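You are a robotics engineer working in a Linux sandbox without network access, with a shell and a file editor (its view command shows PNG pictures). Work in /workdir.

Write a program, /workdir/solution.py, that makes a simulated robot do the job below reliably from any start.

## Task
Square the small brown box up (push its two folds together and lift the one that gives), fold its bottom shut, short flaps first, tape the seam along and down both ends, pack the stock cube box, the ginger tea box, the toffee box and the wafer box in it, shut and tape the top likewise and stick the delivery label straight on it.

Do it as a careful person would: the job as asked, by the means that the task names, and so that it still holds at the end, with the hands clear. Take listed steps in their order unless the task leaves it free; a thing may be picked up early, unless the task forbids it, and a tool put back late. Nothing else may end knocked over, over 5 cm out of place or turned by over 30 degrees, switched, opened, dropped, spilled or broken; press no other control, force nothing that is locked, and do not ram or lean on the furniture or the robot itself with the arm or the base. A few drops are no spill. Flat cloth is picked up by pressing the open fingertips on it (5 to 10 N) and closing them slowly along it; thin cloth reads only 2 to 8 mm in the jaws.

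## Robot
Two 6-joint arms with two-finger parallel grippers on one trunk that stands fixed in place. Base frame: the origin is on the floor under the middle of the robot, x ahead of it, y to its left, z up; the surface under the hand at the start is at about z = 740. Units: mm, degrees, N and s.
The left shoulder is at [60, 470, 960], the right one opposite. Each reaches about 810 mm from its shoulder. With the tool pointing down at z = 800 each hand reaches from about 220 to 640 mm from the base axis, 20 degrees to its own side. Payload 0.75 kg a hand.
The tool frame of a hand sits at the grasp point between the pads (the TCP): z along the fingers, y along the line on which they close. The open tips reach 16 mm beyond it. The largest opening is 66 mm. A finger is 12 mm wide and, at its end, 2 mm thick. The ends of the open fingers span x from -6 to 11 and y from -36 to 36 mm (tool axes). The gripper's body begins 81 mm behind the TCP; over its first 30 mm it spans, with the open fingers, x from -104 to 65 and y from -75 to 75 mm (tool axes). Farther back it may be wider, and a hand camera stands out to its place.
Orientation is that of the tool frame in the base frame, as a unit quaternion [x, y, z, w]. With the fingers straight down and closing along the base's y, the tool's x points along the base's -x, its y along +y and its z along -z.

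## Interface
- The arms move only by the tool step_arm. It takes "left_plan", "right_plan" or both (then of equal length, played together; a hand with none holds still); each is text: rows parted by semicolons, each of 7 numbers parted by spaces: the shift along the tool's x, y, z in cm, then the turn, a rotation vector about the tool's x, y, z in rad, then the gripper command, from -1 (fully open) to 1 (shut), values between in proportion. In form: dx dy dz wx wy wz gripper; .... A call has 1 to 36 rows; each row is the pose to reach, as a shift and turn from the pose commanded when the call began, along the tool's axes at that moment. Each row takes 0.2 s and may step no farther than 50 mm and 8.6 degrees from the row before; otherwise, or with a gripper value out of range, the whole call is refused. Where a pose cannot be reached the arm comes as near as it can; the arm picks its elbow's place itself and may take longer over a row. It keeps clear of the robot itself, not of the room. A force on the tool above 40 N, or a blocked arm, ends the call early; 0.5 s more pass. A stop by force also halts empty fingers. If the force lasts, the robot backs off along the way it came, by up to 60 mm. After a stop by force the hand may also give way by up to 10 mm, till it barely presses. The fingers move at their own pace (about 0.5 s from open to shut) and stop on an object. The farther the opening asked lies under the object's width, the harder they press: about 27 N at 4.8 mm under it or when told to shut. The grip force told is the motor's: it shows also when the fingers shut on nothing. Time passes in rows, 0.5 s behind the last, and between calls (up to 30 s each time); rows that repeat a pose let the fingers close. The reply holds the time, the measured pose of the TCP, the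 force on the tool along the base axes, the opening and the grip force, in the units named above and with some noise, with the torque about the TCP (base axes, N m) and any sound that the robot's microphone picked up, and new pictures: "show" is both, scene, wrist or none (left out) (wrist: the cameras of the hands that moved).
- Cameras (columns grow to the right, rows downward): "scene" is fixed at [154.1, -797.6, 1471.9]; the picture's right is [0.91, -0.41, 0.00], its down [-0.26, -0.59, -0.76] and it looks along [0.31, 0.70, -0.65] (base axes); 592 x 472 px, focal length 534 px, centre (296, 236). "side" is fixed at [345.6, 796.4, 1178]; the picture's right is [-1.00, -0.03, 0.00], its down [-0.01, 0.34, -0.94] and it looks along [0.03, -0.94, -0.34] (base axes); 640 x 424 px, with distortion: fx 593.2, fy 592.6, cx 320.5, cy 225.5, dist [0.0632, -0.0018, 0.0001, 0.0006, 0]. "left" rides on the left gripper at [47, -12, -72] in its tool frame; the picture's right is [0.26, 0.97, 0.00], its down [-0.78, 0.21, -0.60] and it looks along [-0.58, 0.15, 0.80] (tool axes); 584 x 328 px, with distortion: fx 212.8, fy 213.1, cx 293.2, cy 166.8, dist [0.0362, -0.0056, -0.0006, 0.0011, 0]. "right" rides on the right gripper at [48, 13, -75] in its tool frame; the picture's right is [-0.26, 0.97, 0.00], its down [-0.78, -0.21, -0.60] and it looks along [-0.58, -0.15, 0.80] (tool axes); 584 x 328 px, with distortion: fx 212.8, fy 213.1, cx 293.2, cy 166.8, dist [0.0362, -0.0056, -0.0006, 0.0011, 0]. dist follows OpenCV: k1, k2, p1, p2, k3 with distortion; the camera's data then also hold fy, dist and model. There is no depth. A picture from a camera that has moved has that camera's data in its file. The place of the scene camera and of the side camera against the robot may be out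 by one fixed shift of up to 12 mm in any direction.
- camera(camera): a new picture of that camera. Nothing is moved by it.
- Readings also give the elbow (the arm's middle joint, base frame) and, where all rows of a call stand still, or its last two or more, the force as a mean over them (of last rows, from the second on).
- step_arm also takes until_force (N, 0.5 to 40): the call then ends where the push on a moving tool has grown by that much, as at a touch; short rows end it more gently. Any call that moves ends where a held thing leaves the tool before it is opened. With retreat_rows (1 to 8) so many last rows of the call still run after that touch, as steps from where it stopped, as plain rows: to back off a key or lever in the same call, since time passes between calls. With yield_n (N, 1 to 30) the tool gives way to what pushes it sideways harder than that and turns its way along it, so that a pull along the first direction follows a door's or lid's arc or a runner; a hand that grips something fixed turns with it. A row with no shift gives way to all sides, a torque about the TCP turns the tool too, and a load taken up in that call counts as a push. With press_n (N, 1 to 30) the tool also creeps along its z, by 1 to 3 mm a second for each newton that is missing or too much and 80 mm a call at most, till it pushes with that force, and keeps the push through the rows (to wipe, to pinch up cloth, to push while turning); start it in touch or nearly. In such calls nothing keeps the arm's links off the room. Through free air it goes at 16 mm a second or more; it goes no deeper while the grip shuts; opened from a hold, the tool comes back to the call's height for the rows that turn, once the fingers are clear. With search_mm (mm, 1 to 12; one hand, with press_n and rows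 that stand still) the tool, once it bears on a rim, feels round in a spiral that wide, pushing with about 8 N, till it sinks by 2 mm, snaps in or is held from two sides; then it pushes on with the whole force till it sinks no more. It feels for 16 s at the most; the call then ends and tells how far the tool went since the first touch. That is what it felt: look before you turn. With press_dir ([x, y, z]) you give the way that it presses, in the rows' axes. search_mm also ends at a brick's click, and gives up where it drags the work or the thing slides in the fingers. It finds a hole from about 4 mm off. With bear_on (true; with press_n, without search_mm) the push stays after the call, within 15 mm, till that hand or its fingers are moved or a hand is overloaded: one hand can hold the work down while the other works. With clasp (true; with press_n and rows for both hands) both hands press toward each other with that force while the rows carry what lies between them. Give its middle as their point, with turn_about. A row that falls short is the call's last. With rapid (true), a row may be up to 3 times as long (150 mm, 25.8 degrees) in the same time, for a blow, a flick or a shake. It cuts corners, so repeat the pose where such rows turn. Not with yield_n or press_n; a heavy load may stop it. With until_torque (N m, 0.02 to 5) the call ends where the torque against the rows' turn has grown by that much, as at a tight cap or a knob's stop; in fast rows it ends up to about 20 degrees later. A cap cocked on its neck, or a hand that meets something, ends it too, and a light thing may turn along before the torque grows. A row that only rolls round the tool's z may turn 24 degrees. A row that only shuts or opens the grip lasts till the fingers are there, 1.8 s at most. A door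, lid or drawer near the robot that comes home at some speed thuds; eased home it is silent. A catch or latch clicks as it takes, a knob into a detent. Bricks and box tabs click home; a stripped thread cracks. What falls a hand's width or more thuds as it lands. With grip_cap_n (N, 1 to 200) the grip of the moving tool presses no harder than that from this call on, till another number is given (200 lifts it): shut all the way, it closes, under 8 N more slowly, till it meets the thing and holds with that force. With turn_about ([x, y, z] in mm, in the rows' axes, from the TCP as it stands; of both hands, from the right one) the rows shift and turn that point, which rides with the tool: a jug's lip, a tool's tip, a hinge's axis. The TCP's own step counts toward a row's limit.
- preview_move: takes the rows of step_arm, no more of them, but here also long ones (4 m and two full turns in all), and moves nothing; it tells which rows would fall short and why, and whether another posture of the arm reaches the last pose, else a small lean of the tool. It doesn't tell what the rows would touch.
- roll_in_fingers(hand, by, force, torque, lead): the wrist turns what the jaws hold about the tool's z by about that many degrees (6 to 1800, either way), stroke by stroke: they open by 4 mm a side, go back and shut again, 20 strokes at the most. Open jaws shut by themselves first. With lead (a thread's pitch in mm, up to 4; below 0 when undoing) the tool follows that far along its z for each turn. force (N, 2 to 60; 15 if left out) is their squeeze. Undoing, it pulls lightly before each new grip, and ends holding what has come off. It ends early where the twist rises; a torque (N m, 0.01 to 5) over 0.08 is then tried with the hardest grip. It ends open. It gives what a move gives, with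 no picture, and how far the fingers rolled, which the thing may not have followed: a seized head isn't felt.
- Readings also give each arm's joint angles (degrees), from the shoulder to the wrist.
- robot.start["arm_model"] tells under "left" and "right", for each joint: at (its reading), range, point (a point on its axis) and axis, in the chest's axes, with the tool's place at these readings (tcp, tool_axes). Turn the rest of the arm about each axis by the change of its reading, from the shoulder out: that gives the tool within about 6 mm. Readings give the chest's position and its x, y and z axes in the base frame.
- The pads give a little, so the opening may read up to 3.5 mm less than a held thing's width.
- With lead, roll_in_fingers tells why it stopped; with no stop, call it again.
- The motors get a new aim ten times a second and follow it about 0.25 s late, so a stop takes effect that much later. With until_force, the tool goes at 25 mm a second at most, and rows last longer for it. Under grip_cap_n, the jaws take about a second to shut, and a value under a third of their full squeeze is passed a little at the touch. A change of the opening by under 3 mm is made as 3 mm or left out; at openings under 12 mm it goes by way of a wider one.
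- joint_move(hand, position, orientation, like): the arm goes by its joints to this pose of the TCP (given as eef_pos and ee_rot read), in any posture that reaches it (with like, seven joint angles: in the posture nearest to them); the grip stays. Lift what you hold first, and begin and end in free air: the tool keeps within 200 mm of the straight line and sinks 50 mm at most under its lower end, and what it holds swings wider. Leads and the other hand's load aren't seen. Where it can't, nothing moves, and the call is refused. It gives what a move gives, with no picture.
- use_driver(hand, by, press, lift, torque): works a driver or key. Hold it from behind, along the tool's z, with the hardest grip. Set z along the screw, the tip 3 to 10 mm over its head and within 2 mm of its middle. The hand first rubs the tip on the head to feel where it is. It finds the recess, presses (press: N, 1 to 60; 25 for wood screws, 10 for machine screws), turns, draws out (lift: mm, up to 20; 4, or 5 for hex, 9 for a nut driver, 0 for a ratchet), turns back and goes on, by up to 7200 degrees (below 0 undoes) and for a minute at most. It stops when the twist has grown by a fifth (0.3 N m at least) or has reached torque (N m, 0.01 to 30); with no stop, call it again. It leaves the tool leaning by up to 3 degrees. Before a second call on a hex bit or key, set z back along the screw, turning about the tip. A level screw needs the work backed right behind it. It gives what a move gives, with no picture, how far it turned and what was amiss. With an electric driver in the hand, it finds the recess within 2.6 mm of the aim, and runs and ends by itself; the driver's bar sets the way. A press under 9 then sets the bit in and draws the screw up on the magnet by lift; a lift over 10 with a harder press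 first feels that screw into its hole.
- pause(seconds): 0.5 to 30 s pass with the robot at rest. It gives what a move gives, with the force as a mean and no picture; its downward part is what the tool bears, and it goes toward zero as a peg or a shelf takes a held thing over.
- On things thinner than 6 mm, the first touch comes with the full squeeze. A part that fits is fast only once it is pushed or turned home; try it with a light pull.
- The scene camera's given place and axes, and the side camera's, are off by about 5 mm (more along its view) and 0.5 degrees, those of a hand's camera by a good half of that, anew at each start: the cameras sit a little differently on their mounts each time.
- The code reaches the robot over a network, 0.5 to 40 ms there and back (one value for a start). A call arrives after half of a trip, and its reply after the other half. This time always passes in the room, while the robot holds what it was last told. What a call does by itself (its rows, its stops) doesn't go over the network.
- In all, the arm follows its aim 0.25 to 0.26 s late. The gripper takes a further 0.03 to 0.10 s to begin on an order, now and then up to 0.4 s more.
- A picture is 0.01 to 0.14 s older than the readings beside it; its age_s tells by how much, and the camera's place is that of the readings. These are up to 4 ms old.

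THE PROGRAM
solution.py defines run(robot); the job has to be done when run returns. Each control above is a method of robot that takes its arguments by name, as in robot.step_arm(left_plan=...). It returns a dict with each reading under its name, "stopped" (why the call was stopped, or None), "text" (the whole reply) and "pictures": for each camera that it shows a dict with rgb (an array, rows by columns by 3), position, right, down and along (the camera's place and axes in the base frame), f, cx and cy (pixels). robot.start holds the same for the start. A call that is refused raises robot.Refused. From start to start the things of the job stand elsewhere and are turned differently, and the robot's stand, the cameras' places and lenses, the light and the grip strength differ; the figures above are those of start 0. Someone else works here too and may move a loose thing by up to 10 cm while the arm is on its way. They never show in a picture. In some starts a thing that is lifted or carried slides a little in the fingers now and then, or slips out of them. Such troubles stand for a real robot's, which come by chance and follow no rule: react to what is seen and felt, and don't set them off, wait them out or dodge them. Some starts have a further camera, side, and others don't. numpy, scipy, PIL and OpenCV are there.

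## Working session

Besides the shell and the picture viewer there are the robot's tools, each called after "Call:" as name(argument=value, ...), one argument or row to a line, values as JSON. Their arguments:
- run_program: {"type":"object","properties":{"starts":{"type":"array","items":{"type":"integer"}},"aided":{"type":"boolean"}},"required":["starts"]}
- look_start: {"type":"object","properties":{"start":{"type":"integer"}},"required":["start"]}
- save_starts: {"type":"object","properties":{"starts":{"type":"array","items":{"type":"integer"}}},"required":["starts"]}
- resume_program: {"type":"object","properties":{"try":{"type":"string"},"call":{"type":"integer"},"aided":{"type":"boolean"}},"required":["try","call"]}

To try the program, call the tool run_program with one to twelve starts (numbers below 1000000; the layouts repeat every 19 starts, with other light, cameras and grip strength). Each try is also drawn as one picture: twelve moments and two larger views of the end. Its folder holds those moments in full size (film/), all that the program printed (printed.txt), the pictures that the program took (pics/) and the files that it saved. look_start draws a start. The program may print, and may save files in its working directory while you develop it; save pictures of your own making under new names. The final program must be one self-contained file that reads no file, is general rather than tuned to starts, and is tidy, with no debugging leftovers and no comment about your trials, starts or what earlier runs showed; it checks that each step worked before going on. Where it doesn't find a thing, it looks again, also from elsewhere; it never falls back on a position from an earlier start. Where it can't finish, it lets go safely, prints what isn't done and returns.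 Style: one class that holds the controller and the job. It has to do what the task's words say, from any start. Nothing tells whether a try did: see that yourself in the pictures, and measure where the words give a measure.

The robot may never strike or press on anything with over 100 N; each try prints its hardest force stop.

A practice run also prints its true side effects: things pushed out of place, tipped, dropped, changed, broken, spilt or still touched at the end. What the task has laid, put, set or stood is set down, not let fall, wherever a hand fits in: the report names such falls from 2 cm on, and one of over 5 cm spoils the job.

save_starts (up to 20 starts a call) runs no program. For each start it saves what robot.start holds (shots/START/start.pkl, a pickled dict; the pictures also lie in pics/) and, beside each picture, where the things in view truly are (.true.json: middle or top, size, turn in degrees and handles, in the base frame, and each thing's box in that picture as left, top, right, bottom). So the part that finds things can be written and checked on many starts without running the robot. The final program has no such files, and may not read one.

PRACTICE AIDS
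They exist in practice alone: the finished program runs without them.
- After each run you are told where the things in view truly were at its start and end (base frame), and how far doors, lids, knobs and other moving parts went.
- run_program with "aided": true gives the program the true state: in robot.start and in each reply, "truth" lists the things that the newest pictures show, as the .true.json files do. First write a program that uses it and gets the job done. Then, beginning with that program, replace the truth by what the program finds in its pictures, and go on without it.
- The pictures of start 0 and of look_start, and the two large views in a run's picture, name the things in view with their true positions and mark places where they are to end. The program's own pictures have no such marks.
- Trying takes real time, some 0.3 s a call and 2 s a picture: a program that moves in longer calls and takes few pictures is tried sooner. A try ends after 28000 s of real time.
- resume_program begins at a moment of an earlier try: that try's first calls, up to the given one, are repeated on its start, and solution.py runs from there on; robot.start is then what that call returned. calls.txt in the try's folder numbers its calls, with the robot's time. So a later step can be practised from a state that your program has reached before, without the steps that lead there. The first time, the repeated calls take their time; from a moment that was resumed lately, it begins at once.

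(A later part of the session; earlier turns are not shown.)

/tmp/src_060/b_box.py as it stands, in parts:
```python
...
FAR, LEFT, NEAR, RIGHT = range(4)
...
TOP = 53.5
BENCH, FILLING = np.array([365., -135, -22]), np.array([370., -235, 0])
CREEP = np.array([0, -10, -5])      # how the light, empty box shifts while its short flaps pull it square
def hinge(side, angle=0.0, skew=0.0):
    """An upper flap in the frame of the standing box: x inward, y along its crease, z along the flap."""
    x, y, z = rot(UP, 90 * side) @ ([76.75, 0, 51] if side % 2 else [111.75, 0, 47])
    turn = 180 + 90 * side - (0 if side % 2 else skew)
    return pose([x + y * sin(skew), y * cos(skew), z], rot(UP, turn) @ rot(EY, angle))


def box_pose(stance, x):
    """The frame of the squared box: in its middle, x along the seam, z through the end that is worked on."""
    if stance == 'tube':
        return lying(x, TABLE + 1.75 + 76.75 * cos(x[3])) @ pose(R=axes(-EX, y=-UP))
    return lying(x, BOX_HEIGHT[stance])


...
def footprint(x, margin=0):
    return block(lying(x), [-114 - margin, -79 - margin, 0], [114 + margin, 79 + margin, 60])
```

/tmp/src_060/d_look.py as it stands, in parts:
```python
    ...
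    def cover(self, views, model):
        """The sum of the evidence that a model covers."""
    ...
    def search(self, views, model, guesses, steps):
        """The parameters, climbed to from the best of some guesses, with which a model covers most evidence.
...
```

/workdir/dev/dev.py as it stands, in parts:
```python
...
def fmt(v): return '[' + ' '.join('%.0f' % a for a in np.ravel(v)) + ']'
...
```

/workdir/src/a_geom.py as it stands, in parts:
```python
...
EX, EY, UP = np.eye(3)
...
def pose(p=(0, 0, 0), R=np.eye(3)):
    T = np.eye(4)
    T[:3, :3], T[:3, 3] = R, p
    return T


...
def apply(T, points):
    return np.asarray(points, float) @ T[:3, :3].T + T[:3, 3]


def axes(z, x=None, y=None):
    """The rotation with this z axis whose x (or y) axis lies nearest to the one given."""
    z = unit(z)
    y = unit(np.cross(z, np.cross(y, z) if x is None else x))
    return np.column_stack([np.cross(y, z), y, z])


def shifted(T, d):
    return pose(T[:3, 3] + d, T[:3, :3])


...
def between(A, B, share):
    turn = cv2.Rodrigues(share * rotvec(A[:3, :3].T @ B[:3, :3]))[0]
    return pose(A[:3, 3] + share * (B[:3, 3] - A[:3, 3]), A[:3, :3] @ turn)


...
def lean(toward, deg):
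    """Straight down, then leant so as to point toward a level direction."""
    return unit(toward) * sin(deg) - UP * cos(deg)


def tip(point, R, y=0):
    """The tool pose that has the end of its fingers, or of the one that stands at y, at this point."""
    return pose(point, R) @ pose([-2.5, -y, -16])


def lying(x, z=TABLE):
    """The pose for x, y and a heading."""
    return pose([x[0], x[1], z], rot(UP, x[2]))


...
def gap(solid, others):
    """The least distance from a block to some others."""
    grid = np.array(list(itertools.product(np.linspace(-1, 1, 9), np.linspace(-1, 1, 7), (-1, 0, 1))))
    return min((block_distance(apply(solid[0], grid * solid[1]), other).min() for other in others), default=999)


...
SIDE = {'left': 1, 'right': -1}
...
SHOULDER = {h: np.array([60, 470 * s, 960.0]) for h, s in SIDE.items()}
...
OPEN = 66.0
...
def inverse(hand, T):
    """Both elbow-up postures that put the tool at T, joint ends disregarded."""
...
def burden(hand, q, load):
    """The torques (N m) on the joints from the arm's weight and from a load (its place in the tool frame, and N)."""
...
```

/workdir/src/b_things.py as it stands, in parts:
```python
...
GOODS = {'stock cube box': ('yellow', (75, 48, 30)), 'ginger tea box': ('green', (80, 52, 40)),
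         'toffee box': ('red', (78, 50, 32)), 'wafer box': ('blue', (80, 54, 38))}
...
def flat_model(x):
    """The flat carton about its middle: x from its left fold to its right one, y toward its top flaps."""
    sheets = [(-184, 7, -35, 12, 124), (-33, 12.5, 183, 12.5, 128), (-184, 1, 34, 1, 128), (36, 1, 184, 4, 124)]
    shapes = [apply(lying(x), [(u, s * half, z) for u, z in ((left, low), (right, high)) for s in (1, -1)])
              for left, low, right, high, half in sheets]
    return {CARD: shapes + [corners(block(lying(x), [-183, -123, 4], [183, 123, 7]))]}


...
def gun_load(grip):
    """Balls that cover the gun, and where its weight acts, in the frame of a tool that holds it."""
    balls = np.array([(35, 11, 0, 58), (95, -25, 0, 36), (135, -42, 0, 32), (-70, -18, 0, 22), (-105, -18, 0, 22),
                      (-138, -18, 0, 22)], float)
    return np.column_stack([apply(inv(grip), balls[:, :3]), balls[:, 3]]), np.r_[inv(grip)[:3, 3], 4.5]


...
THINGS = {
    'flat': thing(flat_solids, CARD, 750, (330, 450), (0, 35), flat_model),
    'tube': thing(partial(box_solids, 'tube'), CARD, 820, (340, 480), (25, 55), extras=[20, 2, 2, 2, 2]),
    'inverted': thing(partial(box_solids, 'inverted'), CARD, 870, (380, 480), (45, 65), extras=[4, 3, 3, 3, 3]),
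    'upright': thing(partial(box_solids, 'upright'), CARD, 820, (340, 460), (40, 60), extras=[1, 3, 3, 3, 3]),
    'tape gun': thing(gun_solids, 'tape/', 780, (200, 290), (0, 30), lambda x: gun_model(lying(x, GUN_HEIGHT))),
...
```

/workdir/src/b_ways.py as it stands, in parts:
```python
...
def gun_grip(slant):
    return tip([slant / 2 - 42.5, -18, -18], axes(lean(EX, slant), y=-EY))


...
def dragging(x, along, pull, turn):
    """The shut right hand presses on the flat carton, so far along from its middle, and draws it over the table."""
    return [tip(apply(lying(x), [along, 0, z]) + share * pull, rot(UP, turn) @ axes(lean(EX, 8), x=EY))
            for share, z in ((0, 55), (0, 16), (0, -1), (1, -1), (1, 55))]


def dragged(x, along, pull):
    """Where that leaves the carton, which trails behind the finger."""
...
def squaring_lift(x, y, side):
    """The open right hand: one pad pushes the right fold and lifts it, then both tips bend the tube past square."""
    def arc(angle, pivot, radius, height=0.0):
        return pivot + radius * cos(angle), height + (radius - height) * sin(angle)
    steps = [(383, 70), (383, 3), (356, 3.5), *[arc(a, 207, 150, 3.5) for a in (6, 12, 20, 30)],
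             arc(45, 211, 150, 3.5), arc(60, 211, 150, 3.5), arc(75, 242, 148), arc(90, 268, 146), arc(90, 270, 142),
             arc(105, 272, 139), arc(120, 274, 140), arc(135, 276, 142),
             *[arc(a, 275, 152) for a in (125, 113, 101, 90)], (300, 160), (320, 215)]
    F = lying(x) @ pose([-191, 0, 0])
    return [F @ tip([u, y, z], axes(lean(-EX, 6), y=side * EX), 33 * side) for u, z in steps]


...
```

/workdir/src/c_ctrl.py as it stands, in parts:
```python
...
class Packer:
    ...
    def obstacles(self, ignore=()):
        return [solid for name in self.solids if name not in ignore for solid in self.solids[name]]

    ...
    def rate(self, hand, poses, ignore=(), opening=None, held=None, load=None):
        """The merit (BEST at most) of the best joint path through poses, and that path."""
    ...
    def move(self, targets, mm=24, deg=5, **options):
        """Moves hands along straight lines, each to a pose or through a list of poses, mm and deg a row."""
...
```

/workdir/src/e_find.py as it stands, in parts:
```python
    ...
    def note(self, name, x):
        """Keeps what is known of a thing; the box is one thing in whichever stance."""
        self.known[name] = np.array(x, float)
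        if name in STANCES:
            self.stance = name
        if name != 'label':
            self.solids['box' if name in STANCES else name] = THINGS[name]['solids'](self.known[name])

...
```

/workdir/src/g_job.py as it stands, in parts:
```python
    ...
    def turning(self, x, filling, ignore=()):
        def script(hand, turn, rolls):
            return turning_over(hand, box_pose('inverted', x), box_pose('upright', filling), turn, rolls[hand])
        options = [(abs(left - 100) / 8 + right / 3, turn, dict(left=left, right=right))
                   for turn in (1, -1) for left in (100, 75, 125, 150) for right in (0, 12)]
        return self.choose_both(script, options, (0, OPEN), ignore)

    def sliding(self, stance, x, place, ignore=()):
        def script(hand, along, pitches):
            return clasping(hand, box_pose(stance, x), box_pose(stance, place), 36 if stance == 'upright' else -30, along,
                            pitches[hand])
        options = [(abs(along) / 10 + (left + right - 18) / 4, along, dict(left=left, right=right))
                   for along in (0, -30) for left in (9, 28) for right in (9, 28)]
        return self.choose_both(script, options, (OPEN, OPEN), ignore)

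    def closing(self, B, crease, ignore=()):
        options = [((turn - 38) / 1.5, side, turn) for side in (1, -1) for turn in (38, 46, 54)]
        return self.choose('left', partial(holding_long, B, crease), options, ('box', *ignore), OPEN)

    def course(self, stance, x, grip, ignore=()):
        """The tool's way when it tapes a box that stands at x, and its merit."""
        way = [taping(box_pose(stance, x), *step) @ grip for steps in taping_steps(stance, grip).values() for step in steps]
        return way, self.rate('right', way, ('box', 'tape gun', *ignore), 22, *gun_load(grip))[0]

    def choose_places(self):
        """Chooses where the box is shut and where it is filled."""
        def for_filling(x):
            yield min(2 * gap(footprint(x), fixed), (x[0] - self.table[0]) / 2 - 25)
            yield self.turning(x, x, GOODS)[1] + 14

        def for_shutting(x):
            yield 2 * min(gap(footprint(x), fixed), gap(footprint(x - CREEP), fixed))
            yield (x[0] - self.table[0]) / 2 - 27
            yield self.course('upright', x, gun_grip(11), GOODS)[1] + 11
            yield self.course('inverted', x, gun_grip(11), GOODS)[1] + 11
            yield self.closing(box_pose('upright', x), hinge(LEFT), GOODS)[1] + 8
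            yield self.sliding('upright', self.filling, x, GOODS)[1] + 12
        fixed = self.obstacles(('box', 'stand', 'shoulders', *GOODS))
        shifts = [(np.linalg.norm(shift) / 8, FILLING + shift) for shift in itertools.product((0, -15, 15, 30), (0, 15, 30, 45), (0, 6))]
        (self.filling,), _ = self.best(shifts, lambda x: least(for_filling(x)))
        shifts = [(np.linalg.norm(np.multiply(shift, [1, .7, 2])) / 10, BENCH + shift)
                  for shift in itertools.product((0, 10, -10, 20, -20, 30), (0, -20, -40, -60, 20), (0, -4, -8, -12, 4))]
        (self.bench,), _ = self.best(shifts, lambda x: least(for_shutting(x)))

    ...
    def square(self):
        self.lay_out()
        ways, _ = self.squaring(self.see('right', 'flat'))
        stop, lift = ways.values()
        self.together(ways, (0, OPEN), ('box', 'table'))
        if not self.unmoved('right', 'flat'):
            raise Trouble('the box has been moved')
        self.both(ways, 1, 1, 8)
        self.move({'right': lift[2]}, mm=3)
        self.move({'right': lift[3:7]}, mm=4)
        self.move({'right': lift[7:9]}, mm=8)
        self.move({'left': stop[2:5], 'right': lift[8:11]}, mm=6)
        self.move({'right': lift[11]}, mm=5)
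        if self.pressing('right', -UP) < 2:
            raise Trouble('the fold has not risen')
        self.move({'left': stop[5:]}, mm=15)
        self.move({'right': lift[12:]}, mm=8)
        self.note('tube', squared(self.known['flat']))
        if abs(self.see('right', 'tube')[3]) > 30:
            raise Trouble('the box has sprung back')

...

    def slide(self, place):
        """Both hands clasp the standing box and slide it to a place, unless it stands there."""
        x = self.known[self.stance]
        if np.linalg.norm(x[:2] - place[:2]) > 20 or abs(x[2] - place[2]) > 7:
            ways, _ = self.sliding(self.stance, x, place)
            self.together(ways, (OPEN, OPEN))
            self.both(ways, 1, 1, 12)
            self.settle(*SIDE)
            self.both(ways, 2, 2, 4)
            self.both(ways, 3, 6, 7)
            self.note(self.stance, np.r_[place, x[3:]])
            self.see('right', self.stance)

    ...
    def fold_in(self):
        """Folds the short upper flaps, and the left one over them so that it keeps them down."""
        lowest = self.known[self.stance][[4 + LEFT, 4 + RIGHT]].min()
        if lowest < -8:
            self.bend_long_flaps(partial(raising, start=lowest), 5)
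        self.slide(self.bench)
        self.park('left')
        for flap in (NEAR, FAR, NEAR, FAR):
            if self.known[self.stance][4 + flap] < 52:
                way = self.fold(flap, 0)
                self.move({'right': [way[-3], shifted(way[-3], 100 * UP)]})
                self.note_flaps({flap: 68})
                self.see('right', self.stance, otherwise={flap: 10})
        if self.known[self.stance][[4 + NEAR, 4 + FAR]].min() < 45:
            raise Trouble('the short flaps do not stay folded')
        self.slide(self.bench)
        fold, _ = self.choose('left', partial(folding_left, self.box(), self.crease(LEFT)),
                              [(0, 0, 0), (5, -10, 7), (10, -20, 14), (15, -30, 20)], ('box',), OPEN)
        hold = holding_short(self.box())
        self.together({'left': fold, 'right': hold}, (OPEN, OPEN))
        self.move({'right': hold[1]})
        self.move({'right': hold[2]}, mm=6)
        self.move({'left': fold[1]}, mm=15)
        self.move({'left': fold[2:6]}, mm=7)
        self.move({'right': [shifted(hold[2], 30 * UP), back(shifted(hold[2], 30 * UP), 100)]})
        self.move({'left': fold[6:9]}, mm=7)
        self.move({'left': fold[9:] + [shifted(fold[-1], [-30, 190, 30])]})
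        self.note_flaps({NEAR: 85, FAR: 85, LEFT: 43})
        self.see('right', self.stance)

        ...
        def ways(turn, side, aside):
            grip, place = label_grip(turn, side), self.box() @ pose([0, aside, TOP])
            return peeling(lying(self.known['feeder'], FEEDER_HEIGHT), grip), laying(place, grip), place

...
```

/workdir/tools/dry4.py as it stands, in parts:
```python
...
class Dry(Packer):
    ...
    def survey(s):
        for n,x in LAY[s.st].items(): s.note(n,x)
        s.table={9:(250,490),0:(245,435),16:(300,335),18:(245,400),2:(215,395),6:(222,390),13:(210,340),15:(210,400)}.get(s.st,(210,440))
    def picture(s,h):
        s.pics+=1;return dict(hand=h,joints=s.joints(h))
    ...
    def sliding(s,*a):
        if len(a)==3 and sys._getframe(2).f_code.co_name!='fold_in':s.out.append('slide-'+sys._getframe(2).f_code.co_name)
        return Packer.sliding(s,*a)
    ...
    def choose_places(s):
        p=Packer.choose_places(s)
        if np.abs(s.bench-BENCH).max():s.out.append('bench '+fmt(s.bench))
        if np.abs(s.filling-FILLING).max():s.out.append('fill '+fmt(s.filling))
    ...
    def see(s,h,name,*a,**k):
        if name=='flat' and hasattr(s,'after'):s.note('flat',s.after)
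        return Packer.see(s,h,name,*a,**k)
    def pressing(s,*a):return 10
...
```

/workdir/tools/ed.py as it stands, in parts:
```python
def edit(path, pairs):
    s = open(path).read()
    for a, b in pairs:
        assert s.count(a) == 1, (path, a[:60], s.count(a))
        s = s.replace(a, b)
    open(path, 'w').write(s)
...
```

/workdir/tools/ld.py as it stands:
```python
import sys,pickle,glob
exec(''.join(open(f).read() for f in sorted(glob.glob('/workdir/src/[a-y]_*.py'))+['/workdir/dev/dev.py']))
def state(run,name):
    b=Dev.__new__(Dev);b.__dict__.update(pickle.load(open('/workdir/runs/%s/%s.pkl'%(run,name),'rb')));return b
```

```bash
cd /workdir; cat src/d_look.py; sed -n 60,99p src/b_things.py
```

```text
    # -------------------------------------------------------------- looking

    def viewpoints(self, hand, target, distance, slant, ignore=(), headings=(0, 360), below=-17, count=300):
        """Postures from which the hand's camera has a free sight of a point, so many degrees below its axis."""
        found, chance, solids = [], self.random.uniform, self.obstacles(ignore)
        theirs, sizes = self.balls(OTHER[hand], self.wanted[OTHER[hand]])
        for _ in range(count):
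            along = lean(rot(UP, chance(*headings)) @ EX, chance(*slant))
            eye = target - chance(*distance) * along
            camera = pose(eye, rot(along, chance(0, 360)) @ axes(along, x=EX) @ rot(EX, below))
            postures = [q for q in self.postures(hand, camera @ inv(self.mount[hand])) if self.ease(q[None]) > 10 and abs(q[4]) > .35]
            sight = np.linspace(eye, target - 70 * along, 12)
            if postures and (np.linalg.norm(sight[:, None] - theirs, axis=2) - sizes).min() > 30 \
                    and all(block_distance(sight, solid).min() > 15 for solid in solids):
                found += postures
        found = np.reshape(found, (-1, 6))
        return found[(self.clearance(hand, found, opening=OPEN) > 35) & (found[:, 2] < 2.5)] if len(found) else found

    def picture(self, hand):
        """A view from a hand's camera: straightened, sorted by colour, with the arms marked as hiding it."""
        shot = self.call('camera', camera=hand)['pictures'][hand]
        view = dict(hand=hand, joints=self.joints(hand), focus=np.array([shot['f'], shot.get('fy', shot['f'])]),
                    centre=np.array([shot['cx'], shot['cy']]) - .5)
        lens = np.vstack([np.column_stack([np.diag(view['focus']), view['centre']]), UP])
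        rgb = cv2.undistort(shot['rgb'], lens, np.array(shot.get('dist', [0] * 5), float)).astype(np.float32)
        colours = view['colours'] = classify(rgb, self.cast.setdefault(hand, colour_cast(rgb)))
        fingers = np.vstack([(FINGER + [0, self.reading[hand + '_width'] / 2, 0]) * [1, s, 1] for s in (1, -1)])
        fingers = outline(view, project(view, self.mount[hand], fingers), np.arange(len(fingers)).reshape(2, -1))[0]
        other, (height, width) = OTHER[hand], colours.shape
        centres, radii = self.balls(other, self.joints(other), held=np.zeros((0, 4)))
        centres = apply(inv(self.camera(view)), centres[0])
        sight = rays(view, np.stack(np.meshgrid(np.arange(1.5, width, 4), np.arange(1.5, height, 4)), -1))
        beside = np.sqrt(np.abs((centres ** 2).sum(1) - np.maximum(sight @ centres.T, 0) ** 2)) - radii
        beside = cv2.resize(beside.min(-1), (width, height))
        plain = grown(~grown(~np.isin(colours, [COLOURS.index('grey'), COLOURS.index('dark')]) & (fingers == 0), 2), 3)
        vivid = np.isin(colours, [COLOURS.index(name) for name in ('yellow', 'green', 'red', 'blue')])
        hidden = ~vivid & ((fingers > 0) | (beside < -2)) | plain & (grown(fingers, 20) | (beside < 30))
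        colours[hidden | grown(rgb.max(-1) == 0, 2)] = COLOURS.index('hidden')
        return dict(view, rgb=rgb, logs=np.log(cv2.GaussianBlur(rgb, (0, 0), 1) + 12), layers=[*cv2.split(chroma(rgb, .4)), rgb[..., 1] / 500])

    def camera(self, view):
        return self.tool(view['hand'], view['joints']) @ self.mount[view['hand']]

    def drawn(self, views, model):
        """The pixels of a model's corners in each view, and for each look the rows of its shapes."""
        shapes = [shape for look in model for shape in model[look]]
        rows = iter(np.split(np.arange(sum(map(len, shapes))), np.cumsum([len(shape) for shape in shapes])))
        pixels = np.array([project(view, self.camera(view), np.vstack(shapes)) for view in views])
        return pixels, {look: [next(rows) for _ in model[look]] for look in model}

    def cover(self, views, model):
        """The sum of the evidence that a model covers."""
        pixels, groups = self.drawn(views, model)
        total = 0
        for (view, seen), look in itertools.product(zip(views, pixels), groups):
            mask = outline(view, seen, groups[look])[0]
            total += cv2.mean(evidence(view, look), mask)[0] * cv2.countNonZero(mask)
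        return total

    def search(self, views, model, guesses, steps):
        """The parameters, climbed to from the best of some guesses, with which a model covers most evidence.

        Those from the fifth on are the angles of flaps, which may hardly show: they change only for a clear gain.
        """
        def worth(x):
            return self.cover(views, model(x)) - np.minimum(40 * np.abs(x - guesses[0])[4:], 350).sum()
        results = []
        for score, x in sorted(((worth(x), x) for x in guesses), key=lambda r: -r[0])[:3]:
            for scale in (1, .5, .25, .12):
                before = None
                while before != score:
                    before = score
                    for step in np.vstack([np.diag(steps), -np.diag(steps)]) * scale:
                        trial = worth(x + step) if step.any() else score
                        if trial > score + 2:
                            score, x = trial, x + step
            results.append((score, np.array(x, float)))
        return max(results, key=lambda r: r[0])[1]

    def refine(self, views, model, x, spread, prior=None, widths=(10, 6, 3, 2)):
        """Fits a model's outline to the edges in the views.

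        Gives its numbers, for each view how many edge points it hit and sought, and how unsure each number is.
        """
        prior = x if prior is None else prior
        for width in widths:
            pixels, groups = self.drawn(views, model(x))
            slopes = np.stack([self.drawn(views, model(x + d))[0] - pixels for d in .01 * np.eye(len(x))], -1) / .01
            found = [(k, *edges(view, look, pixels[k], groups[look], width))
                     for k, view in enumerate(views) for look in groups]
            misses = np.concatenate([A @ pixels[k].ravel() - b for k, A, b, _ in found])
            J = np.vstack([A @ slopes[k].reshape(-1, len(x)) for k, A, _, _ in found])
            step, stiff = np.zeros(len(x)), (max(width / 3, 1) / np.array(spread, float)) ** 2
            for scale in (1, .5, .3, .25, .25):
                weighted = J.T / (1 + ((misses + J @ step) / (scale * width)) ** 2)
                step = -np.linalg.solve(weighted @ J + np.diag(stiff), weighted @ misses + stiff * (x - prior))
            x = x + step
        owners = np.concatenate([[k] * len(b) for k, _, b, _ in found]).astype(int)
        hits = np.bincount(owners, np.abs(misses + J @ step) < 1.5, len(views))
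        sought = np.bincount([k for k, *_ in found], [sought for *_, sought in found])
        return x, hits, sought, np.sqrt(np.diag(np.linalg.inv(weighted @ J + np.diag(stiff))))

    def blobs(self, views, look, height, low, high):
        """Where patches of a look lie at some height, within these bounds of x and y."""
        found = []
        for view in views:
            camera = self.camera(view)
            _, _, stats, middles = cv2.connectedComponentsWithStats(cv2.erode((evidence(view, look) > 0).astype(np.uint8), None))
            for sight in rays(view, middles[1:][stats[1:, 4] > 40]) @ camera[:3, :3].T:
                point = (camera[:3, 3] + sight * (height - camera[2, 3]) / min(sight[2], -.01))[:2]
                if (point > low).all() and (point < high).all():
                    found.append(point)
        return found


def gun_solids(x):
    G = lying(x, GUN_HEIGHT)
    roll = [block(G @ pose([36, 10, 0], rot(UP, a)), [-50, -27, -29], [50, 27, 29]) for a in (0, 60, 120)]
    return roll + [block(G, [-154, -30, -29], [-20, -6, 16]), block(G, [80, -62, -29], [154, 10, 27])]


def label_solid(L):
    return block(L, [-57, -38, 0], [57, 38, 0])


def feeder_solids(x):
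    return [block(lying(x, FEEDER_HEIGHT), [-33, -60, -75], [85, 60, -1]), label_solid(lying(x, FEEDER_HEIGHT))]


def leaflet_solids(x, depth=150):
    return [block(lying(x) @ pose(R=rot(EY, 25)), [0, -212, 0], [depth, 212, 300])]


def thing(solids, look, height, distance, slant, model=None, extras=()):
    """How to see a thing: at what height to aim, from how far, how slanted, and the spread of its further numbers."""
    return dict(solids=solids, look=look, height=height, distance=distance, slant=slant, spread=[40, 40, 20, *extras],
                model=model or (lambda x: {look: [corners(solid) for solid in solids(x)]}))


THINGS = {
    'flat': thing(flat_solids, CARD, 750, (330, 450), (0, 35), flat_model),
    'tube': thing(partial(box_solids, 'tube'), CARD, 820, (340, 480), (25, 55), extras=[20, 2, 2, 2, 2]),
    'inverted': thing(partial(box_solids, 'inverted'), CARD, 870, (380, 480), (45, 65), extras=[4, 3, 3, 3, 3]),
    'upright': thing(partial(box_solids, 'upright'), CARD, 820, (340, 460), (40, 60), extras=[1, 3, 3, 3, 3]),
    'tape gun': thing(gun_solids, 'tape/', 780, (200, 290), (0, 30), lambda x: gun_model(lying(x, GUN_HEIGHT))),
    'feeder': thing(feeder_solids, 'white/', FEEDER_HEIGHT, (180, 280), (0, 40),
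                    lambda x: {'white/': [corners(feeder_solids(x)[1])]}),
    'label': thing(lambda x: [label_solid(lying(x, BOX_HEIGHT['upright'] + TOP + 1))], 'white/', 846, (190, 290), (0, 45)),
    'leaflet': thing(leaflet_solids, 'white/', 800, (400, 500), (20, 60),
                     lambda x: {'white/card tape grey': [corners(leaflet_solids(x, 0)[0])]}),
    **{name: thing(partial(goods_solids, name), goods_look(name), 765, (190, 290), (0, 30), extras=[.01])
       for name in GOODS}}
STANCES = ('flat', 'tube', 'inverted', 'upright')
```

```bash
cd /workdir && ./lg 063_start25 79 104 'travel.*\| *$|  fit' | cut -c1-150
```

```text
79 put/jaws:1251 L [291 44 767] e[-1 1 -2] F[1 0 1] g0
80 shift_goods/put:1252 L [292 44 875] e[0 0 -4] F[0 -1 -1]
82 square/lay_out:1434 R [286 -385 772] e[0 0 0] F[2 1 3]
83 square/lay_out:1434 R [287 -384 765] e[0 1 11] F[0 1 2] small [357 -195 745] y-115 t2
> 83 stopped in row 8 (right hand): the force on the tool passed its limit at 52 N (the readings are from after the stop)
84 lay_out/anchor:917 R [286 -384 765] e[-1 0 0] F[-1 0 -1]
85 square/lay_out:1434 R [288 -383 765] e[1 2 10] F[0 0 4] w0.5
> 85 stopped in row 2 (right hand): the force on the tool passed its limit at 57 N (the readings are from after the stop)
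86 lay_out/anchor:917 R [287 -383 766] e[-1 0 0] F[0 1 0]
87 square/lay_out:1434 R [289 -383 766] e[3 3 11] F[0 0 6] w0.2
> 87 stopped in row 1 (right hand): the force on the tool passed its limit at 55 N (the readings are from after the stop)
88 lay_out/anchor:917 R [289 -382 766] e[0 0 0] F[1 0 0]
TROUBLE 88 square the box Trouble('stopped in row 1 (right hand): the force on the tool passed its limit at 55 N (the readings are from after the stop
90 let_go:1784 R [284 -389 855] e[0 0 0] F[-1 1 -4] small [358 -194 742] y-115 t0
fit 94 see/fit:1127 [ 340.3 -267. -114.6] hits [109] of [170] doubt 0.4
SAW flat [340 -267 -115] error [14 -4 0]
96 square/lay_out:1434 R [289 -389 774] e[2 0 2] F[1 0 2]
97 square/lay_out:1434 R [289 -388 765] e[2 1 10] F[0 1 2] small [359 -194 746] y-114 t2
> 97 stopped in row 9 (right hand): the force on the tool passed its limit at 51 N (the readings are from after the stop)
98 lay_out/anchor:917 R [290 -388 765] e[0 0 0] F[0 0 0]
99 square/lay_out:1434 R [290 -387 765] e[2 1 10] F[1 0 4] w1.2
> 99 stopped in row 1 (right hand): the force on the tool passed its limit at 59 N (the readings are from after the stop)
100 lay_out/anchor:917 R [289 -387 765] e[-1 0 0] F[1 0 -1] w1.4
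101 square/lay_out:1434 R [293 -385 766] e[6 3 11] F[1 0 0] small [360 -192 745] y-114 t2
> 101 stopped in row 1 (right hand): the force on the tool passed its limit at 54 N (the readings are from after the stop)
102 lay_out/anchor:917 R [293 -385 766] e[0 0 0] F[1 1 0]
TROUBLE 102 square the box Trouble('stopped in row 1 (right hand): the force on the tool passed its limit at 54 N (the readings are from after the sto
104 let_go:1784 R [287 -393 854] e[-1 -1 -1] F[-1 0 -4] small [360 -192 742] y-114 t0
```

```bash
cd /workdir && cat > /tmp/b.py <<'E'
src=open('/workdir/tools/dry4.py').read().split("if __name__")[0]; exec(src)
g=gun_grip(11)
def tq(b,x):
    way,m=b.course('inverted',x,g,GOODS); p=b.rate('right',way,('box','tape gun',*GOODS),22,*gun_load(g))[1]
    return burden('right',p,gun_load(g)[1])[:,1].max() if p is not None else 0
for st,xs in ((7,[(x,y,a) for x in (345,365) for y in (-135,-165) for a in (-22,-30,-38)]),(6,[(355,-135,-30),(355,-115,-34),(345,-115,-30)]),(16,[(x,y,a) for x in (370,385) for y in (-135,-165,-195) for a in (-22,-28,-34)])):
    b=Dry(st); b.survey(); b.choose_places(); fixed = b.obstacles(('box', 'stand', 'shoulders', *GOODS))
    for x in xs:
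        x=np.array(x,float)
        print(st,x,'tq %.2f'%tq(b,x),'gap,cu,ci,close,slU,slI,turn',fmt([min(gap(footprint(x), fixed), gap(footprint(x - CREEP), fixed)),b.course('upright', x, g, GOODS)[1],b.course('inverted', x, g, GOODS)[1],b.closing(box_pose('upright', x), hinge(LEFT), GOODS)[1],b.sliding('upright', b.filling, x, GOODS)[1],b.sliding('inverted', x,b.filling,GOODS)[1],b.turning(x,b.filling,GOODS)[1]]))
E
python3 /tmp/b.py
```

```text
7 [ 345. -135.  -22.] tq 12.31 gap,cu,ci,close,slU,slI,turn [178 -9 13 24 23 18 13]
7 [ 345. -135.  -30.] tq 11.38 gap,cu,ci,close,slU,slI,turn [180 16 23 26 16 -79 -9]
7 [ 345. -135.  -38.] tq 10.40 gap,cu,ci,close,slU,slI,turn [187 20 25 26 -74 -999 -999]
7 [ 345. -165.  -22.] tq 12.19 gap,cu,ci,close,slU,slI,turn [153 -3 15 26 21 18 13]
7 [ 345. -165.  -30.] tq 11.30 gap,cu,ci,close,slU,slI,turn [158 16 24 26 1 -82 -999]
7 [ 345. -165.  -38.] tq 10.35 gap,cu,ci,close,slU,slI,turn [167 20 25 26 -999 -999 -999]
7 [ 365. -135.  -22.] tq 12.78 gap,cu,ci,close,slU,slI,turn [168 -24 -10 26 22 18 13]
7 [ 365. -135.  -30.] tq 11.85 gap,cu,ci,close,slU,slI,turn [168 11 18 26 10 1 -999]
7 [ 365. -135.  -38.] tq 10.88 gap,cu,ci,close,slU,slI,turn [173 20 25 26 -57 -999 -999]
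7 [ 365. -165.  -22.] tq 12.66 gap,cu,ci,close,slU,slI,turn [142 -18 -4 26 17 18 -1]
7 [ 365. -165.  -30.] tq 11.77 gap,cu,ci,close,slU,slI,turn [144 12 19 26 9 1 -999]
7 [ 365. -165.  -38.] tq 10.82 gap,cu,ci,close,slU,slI,turn [151 20 25 25 -999 -999 -999]
6 [ 355. -135.  -30.] tq 11.62 gap,cu,ci,close,slU,slI,turn [67 13 21 26 -21 -31 -999]
6 [ 355. -115.  -34.] tq 11.21 gap,cu,ci,close,slU,slI,turn [54 17 25 26 -24 -999 -999]
6 [ 345. -115.  -30.] tq 11.46 gap,cu,ci,close,slU,slI,turn [52 15 22 26 -16 -65 -87]
16 [ 370. -135.  -22.] tq 12.90 gap,cu,ci,close,slU,slI,turn [159 -30 -16 26 19 13 12]
16 [ 370. -135.  -28.] tq 12.21 gap,cu,ci,close,slU,slI,turn [167 2 15 26 15 -999 -999]
16 [ 370. -135.  -34.] tq 11.49 gap,cu,ci,close,slU,slI,turn [177 15 22 26 -19 -999 -999]
16 [ 370. -165.  -22.] tq 12.78 gap,cu,ci,close,slU,slI,turn [182 -24 -10 26 21 13 -6]
16 [ 370. -165.  -28.] tq 12.12 gap,cu,ci,close,slU,slI,turn [191 7 16 26 18 -999 -999]
16 [ 370. -165.  -34.] tq 11.42 gap,cu,ci,close,slU,slI,turn [202 15 23 25 -999 -999 -999]
16 [ 370. -195.  -22.] tq 12.70 gap,cu,ci,close,slU,slI,turn [207 -20 -6 21 19 13 -999]
16 [ 370. -195.  -28.] tq 12.06 gap,cu,ci,close,slU,slI,turn [217 9 16 21 -1 -999 -999]
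16 [ 370. -195.  -34.] tq 11.40 gap,cu,ci,close,slU,slI,turn [229 15 23 19 -999 -999 -999]
16 [ 385. -135.  -22.] tq 13.25 gap,cu,ci,close,slU,slI,turn [149 -46 -34 26 17 13 3]
16 [ 385. -135.  -28.] tq 12.56 gap,cu,ci,close,slU,slI,turn [158 -14 1 26 20 -999 -999]
16 [ 385. -135.  -34.] tq 11.84 gap,cu,ci,close,slU,slI,turn [169 11 18 26 4 -999 -999]
16 [ 385. -165.  -22.] tq 13.13 gap,cu,ci,close,slU,slI,turn [173 -40 -28 25 21 13 -999]
16 [ 385. -165.  -28.] tq 12.47 gap,cu,ci,close,slU,slI,turn [183 -10 5 25 15 -999 -999]
16 [ 385. -165.  -34.] tq 11.78 gap,cu,ci,close,slU,slI,turn [195 12 19 23 -999 -999 -999]
16 [ 385. -195.  -22.] tq 13.06 gap,cu,ci,close,slU,slI,turn [199 -37 -24 20 16 13 -999]
16 [ 385. -195.  -28.] tq 12.42 gap,cu,ci,close,slU,slI,turn [210 -7 8 19 -999 -999 -999]
16 [ 385. -195.  -34.] tq 11.75 gap,cu,ci,close,slU,slI,turn [221 12 19 17 -999 -999 -999]
```

```bash
cd /workdir && cat > /tmp/b.py <<'E'
src=open('/workdir/tools/dry4.py').read().split("if __name__")[0]; exec(src)
def clasping(hand, B, E, z, along, pitch, side):
    steps = [(B, 35, 25), (B, 10, 0), (B, -2, 0), (pose(E[:3, 3], between(B, E, .3)[:3, :3]), -2, 0), (E, -2, 0), (E, 14, 0),(E, 34, 60)]
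    return [F @ tip([along, SIDE[hand] * (78.5 + away), z + up], axes(lean(-SIDE[hand] * EY, 90 - pitch), x=side*UP)) for F, away, up in steps]
for st,xs in ((7,[(355,-135,-30),(355,-135,-38)]),(6,[(355,-135,-30),(355,-135,-38)]),(16,[(385,-135,-34),(385,-135,-40)])):
    b=Dry(st); b.survey(); b.choose_places()
    for x in xs:
      x=np.array(x,float)
      for stance,z in (('inverted',-30),('upright',36)):
        s=''
        for h in SIDE:
          for side in (-1,1):
            s+=' %s%d '%(h[0],side)+fmt([max(-99,*[b.rate(h,clasping(h,box_pose(stance,x),box_pose(stance,b.filling),z,al,p,side),('box',*GOODS),OPEN)[0] for al in (0,-30)]) for p in (9,28,42)])
        print(st,fmt(x),stance[:3],s)
E
python3 /tmp/b.py
```

```text
Traceback (most recent call last):
  File "/tmp/b.py", line 6, in <module>
    b=Dry(st); b.survey(); b.choose_places()
                           ~~~~~~~~~~~~~~~^^
  File "<string>", line 61, in choose_places
  File "<string>", line 1409, in choose_places
  File "<string>", line 814, in best
  File "<string>", line 1409, in <lambda>
  File "<string>", line 654, in least
  File "<string>", line 1403, in for_shutting
  File "<string>", line 46, in sliding
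  File "<string>", line 1380, in sliding
  File "<string>", line 1330, in choose_both
  File "<string>", line 814, in best
  File "<string>", line 1330, in <lambda>
  File "<string>", line 654, in least
  File "<string>", line 1330, in <genexpr>
  File "<string>", line 1376, in script
TypeError: clasping() missing 1 required positional argument: 'side'
```

```bash
cd /workdir && sed -i 's/clasping(/clasp2(/g' /tmp/b.py && python3 /tmp/b.py
```

```text
7 [355 -135 -30] inv  l-1 [-99 1 -99] l1 [-99 1 -99] r-1 [20 22 25] r1 [10 21 25]
7 [355 -135 -30] upr  l-1 [-99 -3 -99] l1 [-99 -3 -99] r-1 [13 22 25] r1 [-28 21 25]
7 [355 -135 -38] inv  l-1 [-99 -99 -99] l1 [-99 -99 -99] r-1 [-99 -74 26] r1 [-99 -94 11]
7 [355 -135 -38] upr  l-1 [-99 -99 -99] l1 [-99 -99 -99] r-1 [-99 -65 24] r1 [-99 -99 5]
6 [355 -135 -30] inv  l-1 [-99 0 -99] l1 [-99 -99 -99] r-1 [20 22 26] r1 [5 16 25]
6 [355 -135 -30] upr  l-1 [-99 -9 -99] l1 [-99 -99 -99] r-1 [13 22 26] r1 [-28 11 25]
6 [355 -135 -38] inv  l-1 [-99 -99 -99] l1 [-99 -99 -99] r-1 [-99 -74 26] r1 [-99 -94 11]
6 [355 -135 -38] upr  l-1 [-99 -99 -99] l1 [-99 -99 -99] r-1 [-99 -65 24] r1 [-99 -99 5]
16 [385 -135 -34] inv  l-1 [-99 -99 -99] l1 [-99 -99 -99] r-1 [19 25 26] r1 [13 25 26]
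16 [385 -135 -34] upr  l-1 [-99 -99 -99] l1 [-99 -99 -99] r-1 [19 25 26] r1 [-25 25 26]
16 [385 -135 -40] inv  l-1 [-99 -99 -99] l1 [-99 -99 -99] r-1 [4 16 26] r1 [-10 2 19]
16 [385 -135 -40] upr  l-1 [-99 -99 -99] l1 [-99 -99 -99] r-1 [-7 18 26] r1 [-41 -1 17]
```

```bash
cd /workdir && cat > /tmp/c.py <<'E'
exec(open('/tmp/b.py').read().split('for st,xs')[0])
b=Dry(7); b.survey()
for p in (9,28,42):
  for side in (-1,1):
    W=clasp2('left',box_pose('inverted',[355,-135,-34]),box_pose('inverted',FILLING),-30,0,p,side)
    print(p,side,*[fmt(np.degrees(inverse('left',W[k])[0])) for k in (0,2,4,6)])
E
python3 /tmp/c.py
```

```text
9 -1 [35 70 40 82 86 -110] [39 75 36 83 82 -110] [53 59 71 123 45 -139] [51 47 83 120 46 -138]
9 1 [35 71 40 82 86 69] [39 76 36 83 83 69] [53 59 71 123 45 40] [51 47 83 121 47 42]
28 -1 [37 63 42 63 80 -102] [41 67 39 64 76 -101] [55 54 66 85 31 -102] [52 42 77 82 33 -100]
28 1 [37 63 42 64 80 77] [41 67 40 64 76 78] [55 54 67 86 31 76] [52 42 77 83 33 78]
42 -1 [40 60 39 49 79 -93] [44 64 36 49 76 -91] [57 55 54 44 36 -62] [54 43 65 44 38 -63]
42 1 [40 61 39 49 79 87] [44 65 36 49 76 88] [56 55 56 45 35 117] [54 43 67 45 38 116]
```

```bash
cd /workdir && cat > /tmp/e.py <<'E'
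exec(open('tools/ed.py').read())
edit('src/g_job.py',[
("for along in (0, -30) for left in (9, 28) for right in (9, 28)]","for along in (0, -30, -60) for left in (9, 28) for right in (9, 28, 42)]"),
("""            yield self.sliding('upright', self.filling, x, GOODS)[1] + 12
""","""            yield self.sliding('upright', self.filling, x, GOODS)[1] + 12
            yield self.sliding('inverted', x, self.filling, GOODS)[1] + 12
"""),
("(0, 10, -10, 20, -20, 30), (0, -20, -40, -60, 20), (0, -4, -8, -12, 4))]","(0, 10, -10, 20, 30), (0, -20, -40, -60, 20), (0, -3, -6, 3))]"),
("""    def slide(self, place):
        \"\"\"Both hands clasp the standing box and slide it to a place, unless it stands there.\"\"\"""","""    def slide(self, place, anyway=False):
        \"\"\"Both hands clasp the standing box and slide it to a place, unless it stands about there.\"\"\""""),
("        if np.linalg.norm(x[:2] - place[:2]) > 20 or","        if anyway or np.linalg.norm(x[:2] - place[:2]) > 20 or"),
("""stay folded')
        self.slide(self.bench)""","""stay folded')
        self.slide(self.bench, self.course(self.stance, self.known[self.stance], gun_grip(11))[1] < 3)"""),
("""        self.move({'right': lift[3:7]}, mm=4)
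""","""        more = np.clip(8 - self.pressing('right', inward), 0, 6)
        self.move({'right': [shifted(T, more * inward) for T in lift[2:6]] + [lift[6]]}, mm=4)
"""),
("""        stop, lift = ways.values()
""","""        (stop, lift), inward = ways.values(), -lying(self.known['flat'])[:3, 0]
"""),
("""        if abs(self.see('right', 'tube')[3]) > 30:
            raise""","""        tube, views = self.see('right', 'tube'), [self.picture('right')]
        flat = self.search(views, flat_model, [self.known['flat']], [20, 20, 10])
        if abs(tube[3]) > 30 or self.cover(views, flat_model(flat)) > self.cover(views, THINGS['tube']['model'](tube)):
            self.note('flat', flat)
            raise"""),
])
edit('src/b_box.py',[("np.array([365., -135, -22])","np.array([355., -130, -29])")])
edit('src/b_ways.py',[
("""    return [F @ tip([u, y, z], axes(lean(-EX, 6), y=side * EX), 33 * side) for u, z in steps]""",
"""    return [F @ tip([u, y, z], axes(lean(-EX, np.interp(k, [5, 7], [12, 6])), y=side * EX), 33 * side) for k, (u, z) in enumerate(steps)]"""),
('''so far along from its middle, and draws it over the table."""
''','''so far along from its middle, and draws it over the table.

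    The nearer to its shoulder, the stiffer the arm is.
    """
    low = 7.5 - (np.linalg.norm((apply(lying(x), along * EX) - SHOULDER['right'])[:2]) / 155) ** 2
'''),("(0, 16), (0, -1), (1, -1), (1, 55))]","(0, 16), (0, low), (1, low), (1, 55))]")])
E
python3 /tmp/e.py; (python3 tools/dry4.py > /tmp/dry.txt 2>&1 &) ; ./lg 063_start30 178 235 '  fit|take:|travel.*\| *$' | cut -c1-175
```

```text
178 take/settle:1231 R [305 -515 807] e[1 2 -1] F[1 -1 2] w43.9
fit 179 take/unmoved:1232 [ 346.5 -495.5 3.2] hits [152] of [181] doubt 0.1
180 take_gun/take:1233 R [304 -516 766] e[0 0 0] F[0 0 2] w43.9
181 take/jaws:1234 R [304 -515 765] e[0 1 -1] F[-1 0 5] w21.8 g33 red t [346 -494 769] y3 t0
182 tape/take_gun:1628 R [327 -589 887] e[1 0 0] F[0 0 -8] w21.8 red t [373 -574 896] y14 t78
183 reach/travel:950 R [510 -459 1145] e[1 -1 -4] F[5 -2 -4] w21.8 red t [490 -418 1171] y100 t71
184 reach/travel:950 R [466 -307 1148] e[0 1 -1] F[4 0 -4] w21.8 red t [454 -299 1104] y118 t87
185 reach/travel:950 R [478 -286 1146] e[0 -1 -3] F[-4 0 -4] w21.8 red t [465 -278 1103] y126 t86
186 reach/travel:950 R [629 -238 1025] e[-1 0 0] F[-7 0 -2] w21.8 red t [603 -226 990] y159 t90
fit 187 take_gun/see_gun:1630 [1.1 2.3 0.5] hits [33] of [101] doubt 0.2
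188 tape/roll:1635 R [622 -238 973] e[-1 0 1] F[1 -1 -2] w21.8 phi 142 t90 roller [127 3 25] fk [134 -1 15] box [-6 1 0]
189 roll_on/roll:1635 R [606 -236 971] e[5 -8 -1] F[13 -2 -6] w21.8 small [365 -52 866] y158 t90 phi 140 t91 roller [116 1 16] fk [121 -2 9] box [-10 1 0]
> 189 heard: rip
190 roll_on/roll:1635 R [604 -237 1008] e[5 -9 -4] F[6 -2 -8] w22.1 phi 138 t91 roller [116 -2 47] fk [121 -3 44] box [-10 1 0]
> 190 heard: rip
191 tape/roll:1635 R [535 -202 1103] e[1 -1 -3] F[6 1 -4] w22.1 phi 111 t90 roller [99 2 81] fk [105 -1 78] box [-10 1 0]
fit 192 tape/see_gun:1664 [ 0.3 -2. 2.7] hits [43] of [99] doubt 0.2
193 tape/roll:1635 R [461 -170 1101] e[0 0 2] F[5 1 -2] w21.8 phi 103 t93 roller [43 15 66] fk [53 1 61] box [-10 1 0]
194 seal/tape:1669 L [409 -85 935] e[1 -8 42] F[1 -2 20]
195 tape/roll:1635 R [329 -116 1102] e[2 0 4] F[4 2 -2] w21.8 phi 104 t94 roller [-101 12 66] fk [-90 3 62] box [-10 2 0]
> 195 heard: snap
196 tape/roll:1635 R [147 -47 1095] e[0 -1 -1] F[1 0 -2] w21.8 bbf 47 phi 55 t93 roller [-140 9 59] fk [-129 -1 61] box [-10 2 0]
197 tape/roll:1635 R [72 -14 1009] e[1 -1 0] F[2 -3 -3] w21.8 phi 18 t91 roller [-136 9 54] fk [-128 0 58] box [-10 2 0]
fit 198 tape/see_gun:1672 [-1.8 -4.2 -5.8] hits [36] of [98] doubt 0.3
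199 roll_on/roll:1635 R [81 -14 1011] e[-11 3 7] F[-8 6 0] w21.8 phi 17 t90 roller [-126 -1 59] fk [-120 8 65] box [-10 2 0]
200 roll_on/roll:1635 R [86 -15 978] e[-5 2 10] F[0 2 6] w23.8 phi 5 t89 roller [-108 -3 62] fk [-110 6 44] box [-10 2 0]
201 cut/roll:1635 R [171 -49 1059] e[-2 2 19] F[-2 4 6] w23.8 bbf 40 phi 33 t88 roller [-62 -2 65] fk [-75 10 48] box [-10 1 0]
202 cut/roll:1635 R [175 -51 1058] e[-2 1 18] F[-3 5 6] w24.1 ftf 0 phi 33 t89 roller [-55 -1 65] fk [-71 8 46] box [-10 1 0]
203 cut/roll:1635 R [178 -53 1055] e[-2 1 15] F[-2 4 5] w24.1 phi 32 t89 roller [-50 -1 64] fk [-65 8 46] box [-10 1 0]
204 tape/roll:1635 R [137 -37 1081] e[-1 -1 -4] F[0 0 -8] w22.4 bbf 42 phi 62 t89 roller [-172 -7 36] fk [-153 -2 45] box [-10 1 0]
205 seal/tape:1676 L [439 -1 1009] e[1 0 -4] F[6 -5 2] fbf 52 lbf 88
206 reach/travel:950 R [452 -263 1162] e[0 0 -3] F[3 2 -3] w21.8 red t [445 -260 1115] y103 t91
207 reach/travel:950 R [456 -366 1159] e[0 0 -1] F[-3 2 -5] w21.8 red t [418 -329 1176] y125 t72
208 reach/travel:950 R [335 -586 899] e[0 -1 0] F[-3 4 -3] w21.8 red t [383 -569 909] y15 t77
209 reach/travel:950 R [326 -590 888] e[0 0 0] F[-1 2 -2] w21.8 red t [374 -573 895] y15 t78
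210 put_back/put:1247 R [304 -516 767] e[0 0 1] F[0 -1 -2] w21.8 red t [349 -495 771] y3 t1
211 put/settle:1248 R [303 -516 766] e[-1 0 0] F[1 -1 -2] w21.8
212 put_back/put:1249 R [303 -516 766] e[-1 0 0] F[0 -1 -2] w21.8
213 put/jaws:1251 R [304 -516 766] e[0 0 0] F[0 0 1] w43.9 g0 red t [348 -495 769] y3 t0
214 put_back/put:1252 R [303 -515 876] e[-1 1 0] F[1 -1 -3] w43.9
TROUBLE 214 shut and tape its bottom Trouble('the tape was not cut') ['seal:1705', 'tape:1680']
216 park/travel:941 L [300 449 1088] e[0 -1 -2] F[2 -1 2] rbf 87
fit 219 see/fit:1127 [ 340.6 -129.1 -20.6 1.2 90. 90.2 90. 89.8] hits [107] of [152] doubt 0.5
SAW inverted [341 -129 -21 1 90 90 90 90] error [5 -5 1]
221 seal/shut:1598 L [324 -117 935] e[4 -8 41] F[0 -2 18] btf 2 fbf 90 lbf 90 rbf 90 small [365 -58 866] y158 t90
fit 223 see/fit:1127 [ 343.1 -129.6 -21.9 0.3 90. 90.3 90. 45.7] hits [102] of [103] doubt 0.6
SAW inverted [343 -130 -22 0 90 90 90 46] error [8 -1 0]
TROUBLE 223 shut and tape its bottom Trouble('the long flaps are not down') ['seal:1704', 'shut:1604']
225 let_go:1784 L [314 -79 1000] e[1 0 -5] F[2 -6 -1] fbf 53 lbf 88 rbf 87 small [363 -53 866] y158 t90
MARK 4 call 227
```

```bash
cd /workdir; grep TROUBLE runs/063_start30/log.txt | cut -c1-260; grep -B3 -m1 "TROUBLE" runs/063_start30/log.txt | cut -c1-250;  grep TROUBLE runs/063_start13/log.txt | cut -c1-60,170-300
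```

```text
TROUBLE 153 shut and tape its bottom Trouble('a move ended early: the arm could not follow') ['seal:1705', 'tape:1655', 'take_gun:1629', 'reach:950', 'travel:934', 'play:1881', 'play:875']
TROUBLE 214 shut and tape its bottom Trouble('the tape was not cut') ['seal:1705', 'tape:1680']
TROUBLE 223 shut and tape its bottom Trouble('the long flaps are not down') ['seal:1704', 'shut:1604']
152 seal/tape/take_gun/reach/travel:950 t=453 | R [476 -333 1141] e[8 -29 -29] F[3 0 -4] w21.8 | | red t [464 -330 1098] y111 t86
> 152 right hand out of reach, approached as far as the arm can: row 26 (row 26: the arm can't take that pose from this posture; short by 23.0 mm and 7.0 degrees)
153 seal/tape/take_gun/reach/travel/anchor:934 t=454 | R [476 -334 1141] e[0 -1 0] F[2 -0 -3] w21.8 |
TROUBLE 153 shut and tape its bottom Trouble('a move ended early: the arm could not follow') ['seal:1705', 'tape:1655', 'take_gun:1629', 'reach:950', 'travel:934', 'play:1881', 'play:875']
TROUBLE 156 shut and tape its bottom Trouble('a move ended efter the stop); the commanded pose is now the measured one') ['seal:1704', 'shut:1592', 'fold:1550', 'move:917', 'play:1881', 'play
TROUBLE 181 shut and tape its bottom Trouble('the right hand
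TROUBLE 196 shut and tape its bottom Trouble('a move ended eter the stop); the commanded pose is now the measured one') ['seal:1704', 'shut:1598', 'move:917', 'play:1881', 'play:875']
```

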